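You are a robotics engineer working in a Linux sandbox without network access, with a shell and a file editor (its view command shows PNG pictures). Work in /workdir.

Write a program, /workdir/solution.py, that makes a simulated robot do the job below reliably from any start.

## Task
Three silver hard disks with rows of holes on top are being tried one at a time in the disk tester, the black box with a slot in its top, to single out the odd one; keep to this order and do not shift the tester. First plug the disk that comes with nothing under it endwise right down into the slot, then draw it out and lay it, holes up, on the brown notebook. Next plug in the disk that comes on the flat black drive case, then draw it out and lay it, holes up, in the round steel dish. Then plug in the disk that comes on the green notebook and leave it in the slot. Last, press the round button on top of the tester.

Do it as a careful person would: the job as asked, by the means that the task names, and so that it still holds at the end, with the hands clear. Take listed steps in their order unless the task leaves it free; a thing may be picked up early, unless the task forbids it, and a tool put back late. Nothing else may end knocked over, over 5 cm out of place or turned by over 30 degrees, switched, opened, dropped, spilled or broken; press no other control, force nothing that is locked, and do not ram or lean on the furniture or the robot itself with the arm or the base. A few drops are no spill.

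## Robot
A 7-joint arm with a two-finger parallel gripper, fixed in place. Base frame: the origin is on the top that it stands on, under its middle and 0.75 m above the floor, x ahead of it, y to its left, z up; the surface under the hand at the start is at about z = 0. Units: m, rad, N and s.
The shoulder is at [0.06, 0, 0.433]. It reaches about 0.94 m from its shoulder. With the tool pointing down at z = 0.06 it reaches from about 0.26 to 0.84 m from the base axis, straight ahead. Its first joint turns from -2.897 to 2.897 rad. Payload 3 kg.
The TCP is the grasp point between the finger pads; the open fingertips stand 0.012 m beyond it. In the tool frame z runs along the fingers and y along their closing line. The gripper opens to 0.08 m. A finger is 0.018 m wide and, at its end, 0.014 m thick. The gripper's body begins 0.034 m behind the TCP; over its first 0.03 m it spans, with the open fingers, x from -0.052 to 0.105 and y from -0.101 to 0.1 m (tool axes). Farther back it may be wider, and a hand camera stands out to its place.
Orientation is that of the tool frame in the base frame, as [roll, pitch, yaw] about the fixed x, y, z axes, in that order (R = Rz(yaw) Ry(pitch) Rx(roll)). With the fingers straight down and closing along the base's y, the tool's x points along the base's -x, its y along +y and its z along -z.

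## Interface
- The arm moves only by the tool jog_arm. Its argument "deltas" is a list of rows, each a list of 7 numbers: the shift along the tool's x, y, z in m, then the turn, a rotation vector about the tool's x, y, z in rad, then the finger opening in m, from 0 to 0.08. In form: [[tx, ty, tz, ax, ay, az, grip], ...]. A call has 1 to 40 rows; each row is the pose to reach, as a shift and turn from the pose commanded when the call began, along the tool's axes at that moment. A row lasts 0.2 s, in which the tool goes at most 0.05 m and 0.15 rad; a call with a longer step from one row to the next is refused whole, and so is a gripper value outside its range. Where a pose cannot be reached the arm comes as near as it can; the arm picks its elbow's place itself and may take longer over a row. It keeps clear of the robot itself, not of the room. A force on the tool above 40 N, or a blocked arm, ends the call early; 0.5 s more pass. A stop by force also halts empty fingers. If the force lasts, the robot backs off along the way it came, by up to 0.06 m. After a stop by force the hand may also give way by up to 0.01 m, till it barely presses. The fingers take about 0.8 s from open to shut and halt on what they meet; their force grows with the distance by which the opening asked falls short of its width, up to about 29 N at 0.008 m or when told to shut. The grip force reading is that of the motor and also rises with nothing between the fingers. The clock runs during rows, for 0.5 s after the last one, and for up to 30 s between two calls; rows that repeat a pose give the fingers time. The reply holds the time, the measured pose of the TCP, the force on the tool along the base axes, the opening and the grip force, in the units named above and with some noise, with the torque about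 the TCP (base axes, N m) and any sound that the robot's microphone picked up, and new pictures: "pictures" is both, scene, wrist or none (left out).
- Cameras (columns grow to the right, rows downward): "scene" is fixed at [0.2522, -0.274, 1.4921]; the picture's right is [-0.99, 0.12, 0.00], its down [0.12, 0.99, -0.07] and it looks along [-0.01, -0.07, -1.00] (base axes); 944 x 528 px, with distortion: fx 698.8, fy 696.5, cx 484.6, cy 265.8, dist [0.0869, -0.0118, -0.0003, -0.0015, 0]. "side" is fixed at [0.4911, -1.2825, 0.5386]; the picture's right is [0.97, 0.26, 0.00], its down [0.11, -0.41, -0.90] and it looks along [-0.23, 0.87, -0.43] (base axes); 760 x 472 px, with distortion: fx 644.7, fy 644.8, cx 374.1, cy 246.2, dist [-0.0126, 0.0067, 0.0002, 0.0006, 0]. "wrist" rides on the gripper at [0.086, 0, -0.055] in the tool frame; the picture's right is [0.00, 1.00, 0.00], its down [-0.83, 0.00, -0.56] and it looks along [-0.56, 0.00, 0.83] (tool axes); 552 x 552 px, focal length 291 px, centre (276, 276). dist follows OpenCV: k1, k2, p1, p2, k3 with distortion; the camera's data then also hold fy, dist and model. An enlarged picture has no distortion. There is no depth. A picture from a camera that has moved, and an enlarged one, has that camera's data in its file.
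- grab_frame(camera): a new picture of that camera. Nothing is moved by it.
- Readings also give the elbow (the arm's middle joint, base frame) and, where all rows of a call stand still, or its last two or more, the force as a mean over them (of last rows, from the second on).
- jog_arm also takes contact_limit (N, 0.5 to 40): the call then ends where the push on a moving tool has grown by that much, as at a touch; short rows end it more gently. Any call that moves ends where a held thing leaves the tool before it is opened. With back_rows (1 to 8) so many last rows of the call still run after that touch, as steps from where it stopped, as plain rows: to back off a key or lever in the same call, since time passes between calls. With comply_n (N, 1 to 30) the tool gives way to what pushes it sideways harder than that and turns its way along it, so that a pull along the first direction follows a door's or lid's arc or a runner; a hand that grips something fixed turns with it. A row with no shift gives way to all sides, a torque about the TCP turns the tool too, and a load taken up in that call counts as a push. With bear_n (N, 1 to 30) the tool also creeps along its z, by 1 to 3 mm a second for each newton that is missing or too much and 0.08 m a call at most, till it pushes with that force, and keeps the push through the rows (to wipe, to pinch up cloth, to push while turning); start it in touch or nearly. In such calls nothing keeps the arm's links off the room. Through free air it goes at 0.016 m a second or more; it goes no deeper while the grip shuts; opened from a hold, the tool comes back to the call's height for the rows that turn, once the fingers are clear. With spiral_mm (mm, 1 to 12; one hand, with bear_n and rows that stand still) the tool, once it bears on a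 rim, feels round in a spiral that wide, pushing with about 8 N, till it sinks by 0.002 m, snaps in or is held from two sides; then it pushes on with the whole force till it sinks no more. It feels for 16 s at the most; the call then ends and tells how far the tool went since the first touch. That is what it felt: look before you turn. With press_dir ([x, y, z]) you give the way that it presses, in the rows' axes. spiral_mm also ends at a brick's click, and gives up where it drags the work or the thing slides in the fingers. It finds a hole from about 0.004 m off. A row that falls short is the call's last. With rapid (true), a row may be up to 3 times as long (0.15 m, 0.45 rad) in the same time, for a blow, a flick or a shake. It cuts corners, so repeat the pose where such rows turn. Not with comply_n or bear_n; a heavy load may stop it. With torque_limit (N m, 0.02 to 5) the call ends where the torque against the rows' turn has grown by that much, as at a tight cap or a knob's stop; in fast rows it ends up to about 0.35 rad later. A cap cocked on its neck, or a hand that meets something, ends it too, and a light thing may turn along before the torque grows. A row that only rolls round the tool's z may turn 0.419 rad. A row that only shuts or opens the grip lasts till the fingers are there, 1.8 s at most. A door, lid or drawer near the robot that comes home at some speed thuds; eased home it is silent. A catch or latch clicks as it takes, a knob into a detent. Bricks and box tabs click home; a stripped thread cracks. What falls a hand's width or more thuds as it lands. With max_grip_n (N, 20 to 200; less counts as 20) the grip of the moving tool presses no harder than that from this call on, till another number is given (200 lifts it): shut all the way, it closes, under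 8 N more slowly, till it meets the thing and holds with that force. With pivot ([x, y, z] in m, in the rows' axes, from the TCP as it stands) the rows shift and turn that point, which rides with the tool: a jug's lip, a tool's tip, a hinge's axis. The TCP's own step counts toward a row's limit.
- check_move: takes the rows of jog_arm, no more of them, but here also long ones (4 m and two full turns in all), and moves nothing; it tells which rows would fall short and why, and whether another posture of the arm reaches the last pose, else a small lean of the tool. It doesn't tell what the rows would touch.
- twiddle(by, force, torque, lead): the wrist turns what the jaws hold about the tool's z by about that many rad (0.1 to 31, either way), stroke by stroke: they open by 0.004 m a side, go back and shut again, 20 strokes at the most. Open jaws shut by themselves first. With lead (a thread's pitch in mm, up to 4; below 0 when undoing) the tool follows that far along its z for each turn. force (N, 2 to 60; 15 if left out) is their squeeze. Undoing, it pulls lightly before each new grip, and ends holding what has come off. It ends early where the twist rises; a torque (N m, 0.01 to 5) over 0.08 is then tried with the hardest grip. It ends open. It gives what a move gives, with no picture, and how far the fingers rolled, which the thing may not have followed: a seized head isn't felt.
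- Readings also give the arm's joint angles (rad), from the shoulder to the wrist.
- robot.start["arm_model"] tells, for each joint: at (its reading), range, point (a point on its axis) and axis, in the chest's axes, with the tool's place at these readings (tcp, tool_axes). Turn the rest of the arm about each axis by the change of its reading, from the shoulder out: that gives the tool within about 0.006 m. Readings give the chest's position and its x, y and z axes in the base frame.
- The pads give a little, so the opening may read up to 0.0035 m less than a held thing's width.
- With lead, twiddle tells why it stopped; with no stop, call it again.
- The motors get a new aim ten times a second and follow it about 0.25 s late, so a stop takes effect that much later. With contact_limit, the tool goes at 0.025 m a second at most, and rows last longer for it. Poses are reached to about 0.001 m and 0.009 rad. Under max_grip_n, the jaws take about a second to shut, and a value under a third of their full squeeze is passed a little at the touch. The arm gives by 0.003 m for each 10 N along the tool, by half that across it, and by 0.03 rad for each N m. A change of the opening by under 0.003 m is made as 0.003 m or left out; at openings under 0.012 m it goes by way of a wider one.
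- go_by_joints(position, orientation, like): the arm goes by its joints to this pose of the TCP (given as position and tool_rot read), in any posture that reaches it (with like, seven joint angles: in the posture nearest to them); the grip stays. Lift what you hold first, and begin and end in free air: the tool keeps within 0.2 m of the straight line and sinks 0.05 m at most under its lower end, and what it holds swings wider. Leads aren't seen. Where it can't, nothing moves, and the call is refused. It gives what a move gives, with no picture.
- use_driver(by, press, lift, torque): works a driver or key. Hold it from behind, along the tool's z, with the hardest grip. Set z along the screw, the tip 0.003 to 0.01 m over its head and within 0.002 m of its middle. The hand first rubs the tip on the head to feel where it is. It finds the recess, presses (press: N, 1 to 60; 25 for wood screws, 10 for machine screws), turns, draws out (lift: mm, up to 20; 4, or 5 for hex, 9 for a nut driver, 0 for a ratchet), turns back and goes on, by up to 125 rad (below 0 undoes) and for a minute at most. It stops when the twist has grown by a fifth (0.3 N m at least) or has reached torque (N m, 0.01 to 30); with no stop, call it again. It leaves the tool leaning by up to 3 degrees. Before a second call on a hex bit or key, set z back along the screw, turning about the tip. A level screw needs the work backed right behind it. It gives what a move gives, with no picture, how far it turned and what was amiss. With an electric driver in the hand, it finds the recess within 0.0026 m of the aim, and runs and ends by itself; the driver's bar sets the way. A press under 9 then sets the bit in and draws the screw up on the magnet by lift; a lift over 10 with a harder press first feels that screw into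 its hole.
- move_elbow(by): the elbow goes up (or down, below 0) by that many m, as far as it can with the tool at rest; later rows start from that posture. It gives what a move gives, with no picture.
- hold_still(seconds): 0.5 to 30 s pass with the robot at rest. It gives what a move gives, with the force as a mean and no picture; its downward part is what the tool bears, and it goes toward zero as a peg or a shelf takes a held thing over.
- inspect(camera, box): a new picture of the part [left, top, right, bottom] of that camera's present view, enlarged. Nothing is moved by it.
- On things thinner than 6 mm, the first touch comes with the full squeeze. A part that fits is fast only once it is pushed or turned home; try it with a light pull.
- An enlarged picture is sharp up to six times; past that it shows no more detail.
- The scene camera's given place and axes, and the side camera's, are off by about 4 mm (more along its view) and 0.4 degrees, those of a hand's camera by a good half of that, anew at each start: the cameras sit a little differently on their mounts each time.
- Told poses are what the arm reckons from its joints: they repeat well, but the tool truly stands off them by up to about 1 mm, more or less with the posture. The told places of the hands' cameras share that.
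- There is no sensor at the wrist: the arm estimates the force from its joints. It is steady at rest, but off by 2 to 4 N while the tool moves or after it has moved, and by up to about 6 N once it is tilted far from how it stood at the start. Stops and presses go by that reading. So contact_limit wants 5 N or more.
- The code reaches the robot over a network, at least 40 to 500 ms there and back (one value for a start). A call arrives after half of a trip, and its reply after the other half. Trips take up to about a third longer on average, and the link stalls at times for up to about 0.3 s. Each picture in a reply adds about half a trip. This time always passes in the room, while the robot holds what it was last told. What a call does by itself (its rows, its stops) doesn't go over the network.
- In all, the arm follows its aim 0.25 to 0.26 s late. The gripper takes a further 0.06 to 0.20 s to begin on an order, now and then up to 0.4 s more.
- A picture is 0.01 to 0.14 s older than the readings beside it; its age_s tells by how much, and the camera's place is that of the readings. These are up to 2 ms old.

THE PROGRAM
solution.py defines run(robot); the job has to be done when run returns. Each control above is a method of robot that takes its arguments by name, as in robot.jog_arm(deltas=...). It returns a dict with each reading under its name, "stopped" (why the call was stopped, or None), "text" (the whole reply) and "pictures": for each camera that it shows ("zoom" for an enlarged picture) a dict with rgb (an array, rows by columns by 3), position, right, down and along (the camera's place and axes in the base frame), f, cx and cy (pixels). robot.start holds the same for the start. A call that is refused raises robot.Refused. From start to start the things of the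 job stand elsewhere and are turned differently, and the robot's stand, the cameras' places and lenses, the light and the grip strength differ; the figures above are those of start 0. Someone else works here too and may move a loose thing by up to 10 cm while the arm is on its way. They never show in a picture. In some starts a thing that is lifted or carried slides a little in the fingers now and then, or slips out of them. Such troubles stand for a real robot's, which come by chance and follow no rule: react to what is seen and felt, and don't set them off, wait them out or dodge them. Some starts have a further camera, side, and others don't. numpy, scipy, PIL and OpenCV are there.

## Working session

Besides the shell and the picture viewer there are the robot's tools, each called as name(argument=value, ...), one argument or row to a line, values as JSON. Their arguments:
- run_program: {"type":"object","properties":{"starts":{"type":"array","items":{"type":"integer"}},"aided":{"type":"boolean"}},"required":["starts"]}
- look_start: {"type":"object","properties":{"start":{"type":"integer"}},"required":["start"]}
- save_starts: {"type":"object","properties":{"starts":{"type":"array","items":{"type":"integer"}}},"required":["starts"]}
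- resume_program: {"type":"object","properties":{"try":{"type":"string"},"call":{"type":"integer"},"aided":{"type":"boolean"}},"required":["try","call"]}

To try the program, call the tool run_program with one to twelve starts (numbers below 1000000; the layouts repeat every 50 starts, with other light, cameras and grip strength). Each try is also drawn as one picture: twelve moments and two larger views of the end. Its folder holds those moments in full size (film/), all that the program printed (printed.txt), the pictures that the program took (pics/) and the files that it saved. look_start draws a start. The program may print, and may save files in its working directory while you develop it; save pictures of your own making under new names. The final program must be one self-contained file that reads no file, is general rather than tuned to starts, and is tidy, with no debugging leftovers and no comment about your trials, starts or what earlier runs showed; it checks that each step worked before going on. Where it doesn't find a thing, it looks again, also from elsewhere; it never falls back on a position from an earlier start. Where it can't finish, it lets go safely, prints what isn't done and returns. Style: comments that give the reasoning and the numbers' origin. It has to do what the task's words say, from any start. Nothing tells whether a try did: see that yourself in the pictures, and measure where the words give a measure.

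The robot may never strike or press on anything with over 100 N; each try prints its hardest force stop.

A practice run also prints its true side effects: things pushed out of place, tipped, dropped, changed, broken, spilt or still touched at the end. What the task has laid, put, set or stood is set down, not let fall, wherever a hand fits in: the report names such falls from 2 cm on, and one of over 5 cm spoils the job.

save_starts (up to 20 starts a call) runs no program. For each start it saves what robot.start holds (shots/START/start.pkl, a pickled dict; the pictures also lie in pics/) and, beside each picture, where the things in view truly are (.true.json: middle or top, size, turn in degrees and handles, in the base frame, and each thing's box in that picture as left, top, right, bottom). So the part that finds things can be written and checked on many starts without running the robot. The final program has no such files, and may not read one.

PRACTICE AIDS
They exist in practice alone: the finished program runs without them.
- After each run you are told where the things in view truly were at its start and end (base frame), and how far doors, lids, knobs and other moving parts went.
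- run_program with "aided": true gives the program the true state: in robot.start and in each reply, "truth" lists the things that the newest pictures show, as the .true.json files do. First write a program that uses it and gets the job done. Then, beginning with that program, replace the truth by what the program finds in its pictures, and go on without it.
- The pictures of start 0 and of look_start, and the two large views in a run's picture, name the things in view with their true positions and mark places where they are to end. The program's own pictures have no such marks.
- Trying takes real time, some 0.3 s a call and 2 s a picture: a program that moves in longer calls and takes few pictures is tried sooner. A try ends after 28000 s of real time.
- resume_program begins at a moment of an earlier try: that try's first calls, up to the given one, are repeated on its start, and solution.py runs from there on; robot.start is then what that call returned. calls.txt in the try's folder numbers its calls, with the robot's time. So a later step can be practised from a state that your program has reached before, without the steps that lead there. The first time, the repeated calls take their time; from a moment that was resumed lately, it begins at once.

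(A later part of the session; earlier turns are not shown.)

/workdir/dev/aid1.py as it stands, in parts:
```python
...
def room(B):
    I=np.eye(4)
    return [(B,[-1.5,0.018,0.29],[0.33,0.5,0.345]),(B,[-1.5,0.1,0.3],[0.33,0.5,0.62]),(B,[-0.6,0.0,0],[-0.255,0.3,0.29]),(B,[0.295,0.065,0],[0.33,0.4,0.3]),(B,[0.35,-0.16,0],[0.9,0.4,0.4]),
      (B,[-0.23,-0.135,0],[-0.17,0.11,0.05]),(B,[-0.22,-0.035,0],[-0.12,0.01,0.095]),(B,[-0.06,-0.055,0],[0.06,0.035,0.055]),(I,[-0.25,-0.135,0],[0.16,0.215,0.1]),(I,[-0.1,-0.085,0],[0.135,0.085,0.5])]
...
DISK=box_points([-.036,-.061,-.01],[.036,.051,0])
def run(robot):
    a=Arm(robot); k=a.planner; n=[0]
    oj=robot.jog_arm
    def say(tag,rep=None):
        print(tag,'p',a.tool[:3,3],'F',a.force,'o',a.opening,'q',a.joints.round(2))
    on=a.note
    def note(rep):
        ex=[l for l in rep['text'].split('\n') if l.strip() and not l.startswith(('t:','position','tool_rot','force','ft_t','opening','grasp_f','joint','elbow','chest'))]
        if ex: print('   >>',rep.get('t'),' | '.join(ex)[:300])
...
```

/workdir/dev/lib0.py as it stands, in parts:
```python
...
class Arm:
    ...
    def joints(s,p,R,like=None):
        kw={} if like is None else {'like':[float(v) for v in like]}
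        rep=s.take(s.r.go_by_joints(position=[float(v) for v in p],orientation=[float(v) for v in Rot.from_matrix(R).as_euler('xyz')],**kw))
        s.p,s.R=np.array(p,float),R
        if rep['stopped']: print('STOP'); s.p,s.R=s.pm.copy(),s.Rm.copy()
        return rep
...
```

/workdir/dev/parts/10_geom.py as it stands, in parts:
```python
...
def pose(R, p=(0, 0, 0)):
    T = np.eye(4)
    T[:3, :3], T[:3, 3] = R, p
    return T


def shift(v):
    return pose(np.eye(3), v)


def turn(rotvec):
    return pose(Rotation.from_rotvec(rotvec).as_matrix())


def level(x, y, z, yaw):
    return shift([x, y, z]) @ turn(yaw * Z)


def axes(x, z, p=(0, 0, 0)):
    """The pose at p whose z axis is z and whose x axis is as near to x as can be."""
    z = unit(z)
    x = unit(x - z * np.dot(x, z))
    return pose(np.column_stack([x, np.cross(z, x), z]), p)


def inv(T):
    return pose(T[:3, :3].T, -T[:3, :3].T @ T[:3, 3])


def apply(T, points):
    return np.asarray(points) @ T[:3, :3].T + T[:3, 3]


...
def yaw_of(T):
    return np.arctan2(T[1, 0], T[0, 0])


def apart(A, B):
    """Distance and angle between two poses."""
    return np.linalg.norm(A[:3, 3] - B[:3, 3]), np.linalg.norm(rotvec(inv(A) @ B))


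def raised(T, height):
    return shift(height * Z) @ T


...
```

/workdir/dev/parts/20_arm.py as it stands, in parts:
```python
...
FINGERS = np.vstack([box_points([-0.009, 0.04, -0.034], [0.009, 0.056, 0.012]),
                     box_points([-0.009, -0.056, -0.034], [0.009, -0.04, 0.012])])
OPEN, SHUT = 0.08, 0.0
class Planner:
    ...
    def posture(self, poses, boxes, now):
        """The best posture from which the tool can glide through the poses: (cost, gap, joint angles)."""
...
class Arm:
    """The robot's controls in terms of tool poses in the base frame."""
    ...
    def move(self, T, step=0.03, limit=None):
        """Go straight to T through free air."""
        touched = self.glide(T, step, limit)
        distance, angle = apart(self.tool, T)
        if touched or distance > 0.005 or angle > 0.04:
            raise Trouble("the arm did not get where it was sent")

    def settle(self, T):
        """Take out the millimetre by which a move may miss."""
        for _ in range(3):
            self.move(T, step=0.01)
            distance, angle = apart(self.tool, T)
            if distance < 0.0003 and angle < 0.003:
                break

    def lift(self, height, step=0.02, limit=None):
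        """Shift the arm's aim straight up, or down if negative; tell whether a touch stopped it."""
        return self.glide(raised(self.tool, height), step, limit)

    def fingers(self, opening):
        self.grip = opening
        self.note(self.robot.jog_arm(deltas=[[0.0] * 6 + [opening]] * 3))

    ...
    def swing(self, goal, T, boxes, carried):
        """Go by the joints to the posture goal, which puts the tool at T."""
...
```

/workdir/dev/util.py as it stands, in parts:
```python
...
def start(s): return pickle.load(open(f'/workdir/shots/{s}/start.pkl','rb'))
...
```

View /tmp/m.png

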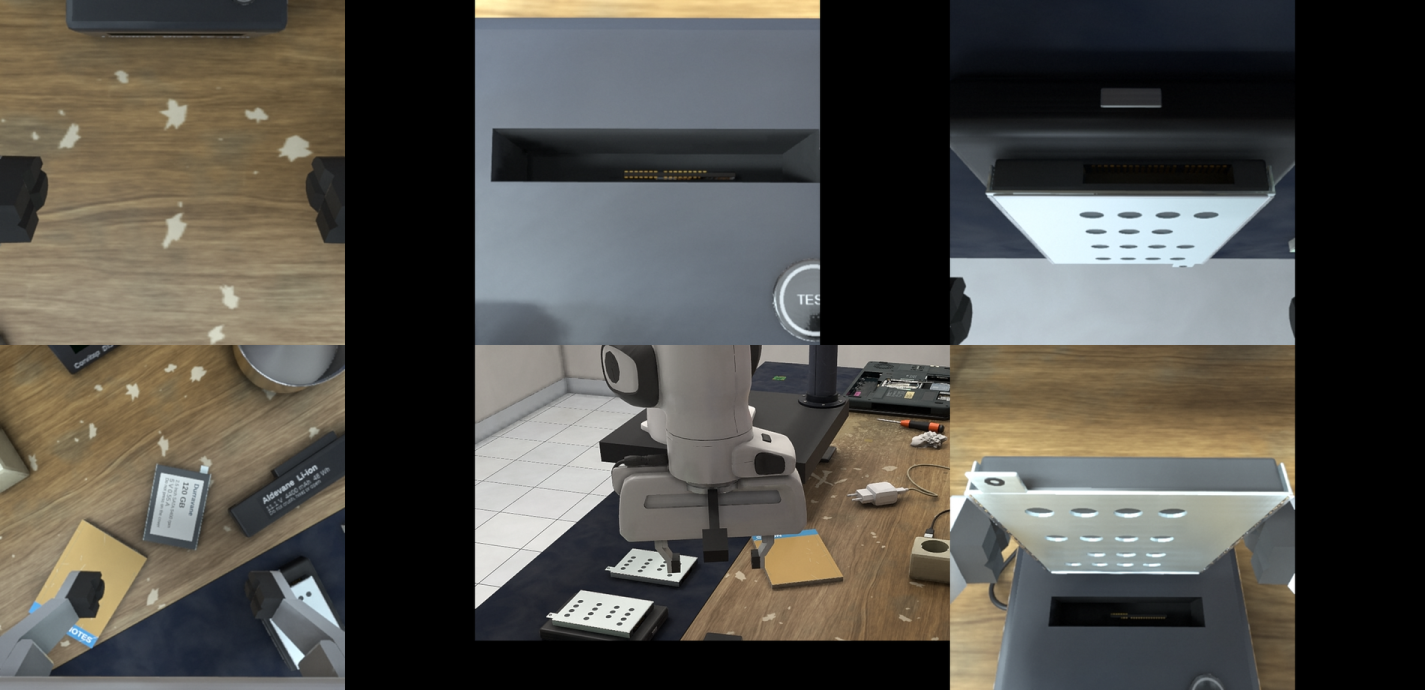

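```bash
cd /workdir; python3 - <<'EOF'
s=open('dev/aid1.py').read()
head=s[:s.index('def run(robot)')]
open('dev/aid0.py','w').write(head)
EOF
cat > dev/aid2.py <<'EOF'
def run(robot):
    a=Arm(robot); k=a.planner
    B=shift([0.45,0.53,0]); obs=room(B); btn=np.array([0.485,0.498,0.056])
    sd=robot.start['pictures']['side']
    T=a.tool.copy(); r=np.hypot(*T[:2,3]); T[:2,3]*=0.33/r; T[2,3]=0.36; a.move(T,0.045); a.fingers(SHUT)
    def tr(tag):
        rep=robot.grab_frame(camera='scene'); print(tag,a.tool[:3,3],a.force,[t['now'] for t in rep['truth'] if t['name']=='test button'])
    def zoom(n):
        d=btn-sd['position']; c=np.array([sd['right'],sd['down'],sd['along']])@d; u,v=sd['cx']+sd['f']*c[0]/c[2],sd['cy']+sd['f']*c[1]/c[2]
        rep=robot.inspect(camera='side',box=[int(u-35),int(v-35),int(u+35),int(v+15)]); cv2.imwrite(n,rep['pictures']['zoom']['rgb'][...,::-1]); print([t['now'] for t in rep['truth'] if t['name']=='test button'])
    zoom('z0.png')
    for i,(lean,az,side) in enumerate([(30,90,0),(30,60,0),(30,60,20),(40,50,25)]):
        t,w=np.radians([lean,az]); h=np.array([np.cos(w),np.sin(w),0]); R=axes(h,np.sin(t)*h-np.cos(t)*Z)@turn(np.radians(side)*Z)
        tips=np.array([[x,y,0.012] for x in(-.009,.009) for y in (-.014,.014)]); z=apply(R,tips)[:,2]; low=tips[z<z.min()+1e-4].mean(0)
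        T=shift(btn)@R@shift(-low); print('low',low)
        c,g,q=k.posture([raised(T,0.03),T],obs,a.joints); print(c,g,q)
        a.swing(q,raised(T,0.03),obs,None); a.settle(raised(T,0.006)); a.lift(-0.012,0.001,5); tr('touch')
        for j in range(4):
            a.lift(-0.0015); tr('  push')
            if a.force[2]>8: break
        zoom(f'z{i+1}.png'); a.lift(0.04)
EOF
cat dev/parts/10_geom.py dev/parts/20_arm.py dev/aid0.py dev/aid2.py > solution.py
```

```text
(no output)
```

run_program(
  starts=[6],
  aided=true,
)

```text
start 6: the program ran to its end; ended at 72 s after 72 calls; force stops 0; side effects: none; picture: runs/016_start6/film.png
truly, at the start (base frame, m): spare disk middle [0.35, 0.045, 0.005], turned 90.0 degrees; disk tester bay top [0.45, 0.53, 0.02], turned 0.0 degrees; brown notebook middle [0.265, 0.232, 0.004], turned -62.0 degrees; spare disk middle [0.5, 0.045, 0.021], turned 90.0 degrees; steel parts dish middle [0.64, 0.375, 0.021], turned 171.0 degrees; spare disk middle [0.67, 0.045, 0.012], turned 90.0 degrees; test button middle [0.485, 0.498, 0.055], slid to -0.0 (shut 0.0, open 0.002); laptop battery middle [0.6, 0.22, 0.009], turned 5.0 degrees; external drive middle [0.5, 0.05, 0.008], turned 0.0 degrees; brown notebook cover middle [0.265, 0.232, 0.008], turned to -0.0 degrees (shut 0.0, open 180.0); green notebook cover middle [0.68, 0.03, 0.007], turned to -0.0 degrees (shut 0.0, open 180.0); green notebook middle [0.68, 0.03, 0.003], turned 0.0 degrees; disk tester middle [0.45, 0.52, 0.028], turned 0.0 degrees
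truly, at the end (base frame, m): spare disk middle [0.35, 0.045, 0.005], turned 90.0 degrees; brown notebook middle [0.265, 0.232, 0.004], turned -62.0 degrees; spare disk middle [0.5, 0.045, 0.021], turned 90.0 degrees; steel parts dish middle [0.64, 0.375, 0.021], turned 171.0 degrees; spare disk middle [0.67, 0.045, 0.012], turned 90.0 degrees; test button middle [0.485, 0.498, 0.055], slid to -0.0 (shut 0.0, open 0.002); disk tester middle [0.45, 0.52, 0.028], turned 0.0 degrees; disk tester cord middle [0.325, 0.551, 0.031]; black power adapter middle [0.25, 0.517, 0.039], turned 0.0 degrees; power strip middle [0.25, 0.512, 0.021], turned 0.0 degrees; power strip switch middle [0.25, 0.604, 0.045], turned to -12.0 degrees (shut -12.0, open 12.0); sponge middle [0.49, 0.67, 0.339]; power strip cord middle [0.263, 0.706, 0.042]; paint brush middle [0.35, 0.67, 0.331], turned 86.0 degrees; small white plug middle [0.181, 0.434, 0.004], turned 154.0 degrees; laptop battery middle [0.6, 0.22, 0.009], turned 5.0 degrees
truly, parts that move: test button slides from 0 (shut) to 2 (open) mm: -0 at the start, -0 to 1.3 on the way, -0 at the end; brown notebook cover turns from 0 (shut) to 180 (open) degrees: -0 at the start, -0 to -0 on the way, -0 at the end; green notebook cover turns from 0 (shut) to 180 (open) degrees: -0 at the start, -0 to -0 on the way, -0 at the end; speaker volume knob turns from 0 (shut) to 270 (open) degrees: 0 at the start, 0 to 0 on the way, 0 at the end; power strip switch turns from -12 (shut) to 12 (open) degrees: -12 at the start, -12 to -12 on the way, -12 at the end
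[-0.0]
low [-0.009  0.     0.012]
0.8783103277504135 0.03659870875909768 [0.3944 0.8902 0.4991 1.9328 0.5139 0.0515 1.7207]
touch [0.4851 0.4993 0.0703] [-1.7 -1.1 -0.2] [0.0011]
  push [0.4851 0.4993 0.0701] [-2.6 -1.7  3.1] [0.0013]
  push [0.4851 0.4994 0.0701] [-4.  -4.6  6.5] [0.0013]
  push [0.4851 0.4994 0.0701] [-4.7 -5.2  8.7] [0.0013]
[0.0013]
low [-0.009  0.     0.012]
1.3268512759105646 0.035332330788844846 [ 0.6909  0.8543  0.0897  1.992  -0.4113 -0.2211 -3.0313]
touch [0.4867 0.4995 0.0703] [-1.1 -1.2  0.5] [0.0009]
  push [0.4867 0.4995 0.07  ] [-1.9 -1.7  3.2] [0.0013]
  push [0.4867 0.4995 0.0699] [-2.6 -2.7  5.9] [0.0013]
  push [0.4867 0.4995 0.0699] [-3.2 -3.2  7.9] [0.0013]
  push [0.4867 0.4995 0.0699] [-4.1 -4.6 11.8] [0.0013]
[0.0013]
low [-0.009  0.014  0.012]
0.41618999661244593 0.032721457947373134 [ 0.7314  0.8538  0.0409  1.9686 -0.5677 -0.217  -2.5025]
touch [0.4793 0.5076 0.0723] [-0.9 -1.9  0.6] [0.0009]
  push [0.4793 0.5076 0.072 ] [-1.8 -2.7  3.7] [0.0011]
  push [0.4793 0.5076 0.072 ] [-2.3 -3.4  5.7] [0.0011]
  push [0.4793 0.5076 0.0719] [-2.9 -4.   7.8] [0.0011]
  push [0.4792 0.5076 0.0719] [-4.1 -5.3 11.8] [0.0012]
[0.0012]
low [-0.009  0.014  0.012]
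1.7756381474602358 0.02135295372904322 [ 0.2815  0.9593  0.5329  1.7623 -2.4103  0.2508 -0.7525]
touch [0.4792 0.506  0.0733] [-0.7 -1.   0.4] [0.0009]
  push [0.4792 0.506  0.0731] [-1.3 -1.7  3.9] [0.0011]
  push [0.4792 0.506  0.073 ] [-1.6 -2.2  6.6] [0.0011]
  push [0.4792 0.506  0.073 ] [-1.8 -2.7  8.8] [0.0011]
[0.0011]
```

```bash
cd /workdir; df -h . | tail -1; cat > dev/aid1.py <<'EOF'
def run(robot):
    a=Arm(robot); k=a.planner; n=[0]; held=[None]
    def say(tag,rep=None):
        print(tag,'p',a.tool[:3,3],'F',a.force,'o',a.opening,'q',a.joints.round(2))
    on=a.note
    def note(rep):
        ex=[l for l in rep['text'].split('\n') if l.strip() and not l.startswith(('t:','position','tool_rot','force','ft_t','opening','grasp_f','joint','elbow','chest','mean force','stopped in row'))]
        if ex or rep.get('stopped'): print('   >>',rep.get('t'),rep.get('stopped'),' | '.join(ex)[:300])
        return on(rep)
    a.note=note
    def snap(tag,cam='wrist',box=None,**more):
        rep=robot.grab_frame(camera=cam) if box is None else robot.inspect(camera=cam,box=box); n[0]+=1
        pic=dict(list(rep['pictures'].values())[0]); pic['rgb']=cv2.imencode('.png',pic['rgb'])[1]
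        pickle.dump({'pic':pic,'T':a.tool,'truth':rep.get('truth'),'q':a.joints,'opening':a.opening,'G':held[0],**more},open(f'{n[0]:02d}_{tag}.pkl','wb'))
        ds=[t for t in rep['truth'] if t['name']=='spare disk']; msg=''
        if held[0] is not None:
            D=a.tool@inv(held[0]); c=apply(D,[0,-0.005,-0.005])
            if ds:
                t=min(ds,key=lambda t:np.linalg.norm(t['centre']-c)); e=D[:3,:3].T@(t['centre']-c)*1000; msg=f"inhand err {e.round(1)} tilt {t['tilt']} vs {np.degrees(np.arccos(D[2,2])):.0f} o {a.opening}"+(' <<<<<' if np.abs(e).max()>2.2 else '')
        print('  snap',n[0],tag,msg)
        return rep['truth']
    tr=list(robot.start['truth'])
    T=a.tool.copy(); r=np.hypot(*T[:2,3]); T[:2,3]*=0.33/r; T[2,3]=0.36; a.move(T,0.045)
    tr=snap('scene','scene')+tr
    get=lambda name:[t for t in tr if t['name']==name]
    if not get('disk tester bay'):
        import sys; sys.exit('no bay')
    bay=get('disk tester bay')[0]; B=level(*bay['top'][:2],0,np.radians(bay['yaw'])); obs=room(B)
    slab=[(np.eye(4),[-2,-2,-1],[2,2,0.035])]
    def travel(Ts,more=[]):
        c,g,q=k.posture(Ts,obs,a.joints); print('plan',round(c,2),round(g,3),q.round(2) if q is not None else None)
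        a.swing(q,Ts[0],obs+slab+more,FINGERS if held[0] is None else apply(inv(held[0]),DISK))
    def lying(x,z): return B@shift([x,-0.480,z])
    def pick(D,G):
        travel([raised(D@G,0.08),D@G]); tt=snap('over')
        t=min((t for t in tt if t['name']=='spare disk'),key=lambda t:np.linalg.norm(t['centre']-D[:3,3]))
        D2=level(*t['centre'],np.radians(t['yaw']-90))
        if np.dot(D2[:3,1],D[:3,1])<0: D2=D2@turn(np.pi*Z)
        D2=D2@shift([0,0.005,0.005]); print('moved',apart(D,D2)); D=D2
        a.move(raised(D@G,0.025)); snap('near',D=D); a.move(D@G,0.006,8); a.fingers(SHUT); held[0]=G; a.lift(0.08); snap('held'); return D
    def stand(S0,G,G2):
        opts=[shift(S0[:3,3]-0.005*S0[:3,2])@turn(np.radians(w)*Z)@pose(S0[:3,:3])@shift([0,0,0.005]) for w in (-60,-30,0,30,180)]
        def cost(S):
            c,g,q=k.posture([raised(S@G,0.05),S@G],obs,a.joints)
            return c if q is None else c+k.posture([raised(S@G2,0.05),S@G2],obs,q)[0]
        cs=[cost(S) for S in opts]; print('yaws',np.round(cs,1)); S=opts[int(np.argmin(cs))]
        travel([raised(S@G,0.05),S@G]); snap('prestand'); a.move(raised(S@G,0.008)); a.lift(-0.014,0.002,6); say('stand'); snap('down')
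        a.fingers(OPEN); held[0]=None; a.move(raised(a.tool@shift([0,0,-0.04]),0.05)); snap('left',D=S); return S
    def regrip(S,G):
        travel([raised(S@G@shift([0,0,-0.04]),0.04),S@G],[(S,[-.036,-.061,-.01],[.036,.051,0])]); snap('pregrip',D=S)
        a.move(S@G@shift([0,0,-0.03])); snap('near',D=S); a.move(S@G,0.006,8); a.fingers(SHUT); held[0]=G; a.lift(0.06); snap('held2'); snap('held2z',box=[126,230,426,530])
    GF=flat_grip(37,-0.026); GP=grip_pose(118,-0.024)
    slot=B@shift([0,0,0.02])@UP
    def plug():
        back=shift(-0.02*B[:3,1])
        travel([back@raised(slot@GP,0.045),slot@GP]); snap('hover',B=B); snap('hoverz',box=[126,200,426,500],B=B); a.settle(raised(slot@GP,0.041))
        a.lift(-0.045,0.004,10); say('in'); 
        for i in range(5):
            a.lift(-0.003,0.003)
            if a.force[2]>20: break
        say('push'); a.lift(0.003); a.lift(0.003); a.lift(0.003); say('ease'); snap('plugged'); a.fingers(OPEN); held[0]=None; snap('free',D=slot)
    def draw():
        a.move(slot@GP); a.fingers(SHUT); held[0]=GP
        a.move(raised(slot@GP,0.045),0.005); a.move(shift(-0.08*B[:3,1])@a.tool); snap('out',B=B)
    def lay(name,z,G):
        t=get(name)[0]; c=t['centre']
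        opts=[level(*c[:2],z,yaw_of(B)+np.radians(w))@shift([0,0.003,0]) for w in range(-90,91,30)]
        cs=[k.posture([raised(D@G,0.09),D@G],obs,a.joints)[0] for D in opts]; print('yaws',np.round(cs,1)); D=opts[int(np.argmin(cs))]
        travel([raised(D@G@shift([0,0,-0.05]),0.07),D@G]); tt=snap('prelay')
        for t2 in tt:
            if t2['name']==name: d=np.array(t2['centre'])-c; print('target moved',d); D=shift(d*[1,1,0])@D
        a.move(raised(D@G,0.04)); snap('prelay2'); a.move(raised(D@G,0.015)); a.lift(-0.03,0.002,6); say('lay'); a.fingers(OPEN); held[0]=None; a.lift(0.08); snap('laid')
    for i,(x,z) in enumerate([(-0.1,0.01),(0.05,0.026),(0.22,0.017)]):
        D=lying(x,z); pick(D,GF); S0=D@shift([0,0,-0.01])@UP
        regrip(stand(S0,GF,GP),GP); plug()
        if i==2: break
        draw(); regrip(stand(S0,GP,GF),GF)
        if i==0: lay('brown notebook',0.018,GF)
        else: lay('steel parts dish',0.032,GF)
    a.move(a.tool@shift([0,0,-0.04])); a.move(shift(-0.08*B[:3,1])@a.tool); snap('end',B=B); a.fingers(SHUT)
    t=np.radians(35); h=B[:3,1]; T=shift(apply(B,[0.035,-0.032,0.056]))@axes(h,np.sin(t)*h-np.cos(t)*Z)@shift([0.009,0,-0.012])
    a.move(raised(T,0.05)); snap('button',B=B); a.move(raised(T,0.006)); a.lift(-0.012,0.001,5); a.lift(-0.003); a.lift(-0.003); say('press'); snap('pressed'); a.lift(0.03); a.move(shift(-0.1*h+0.05*Z)@a.tool); snap('after',B=B)
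EOF
cat dev/parts/10_geom.py dev/parts/20_arm.py dev/aid0.py dev/aid1.py > solution.py
```

```text
/dev/vda        252G  1.9G   80G   3% /
```

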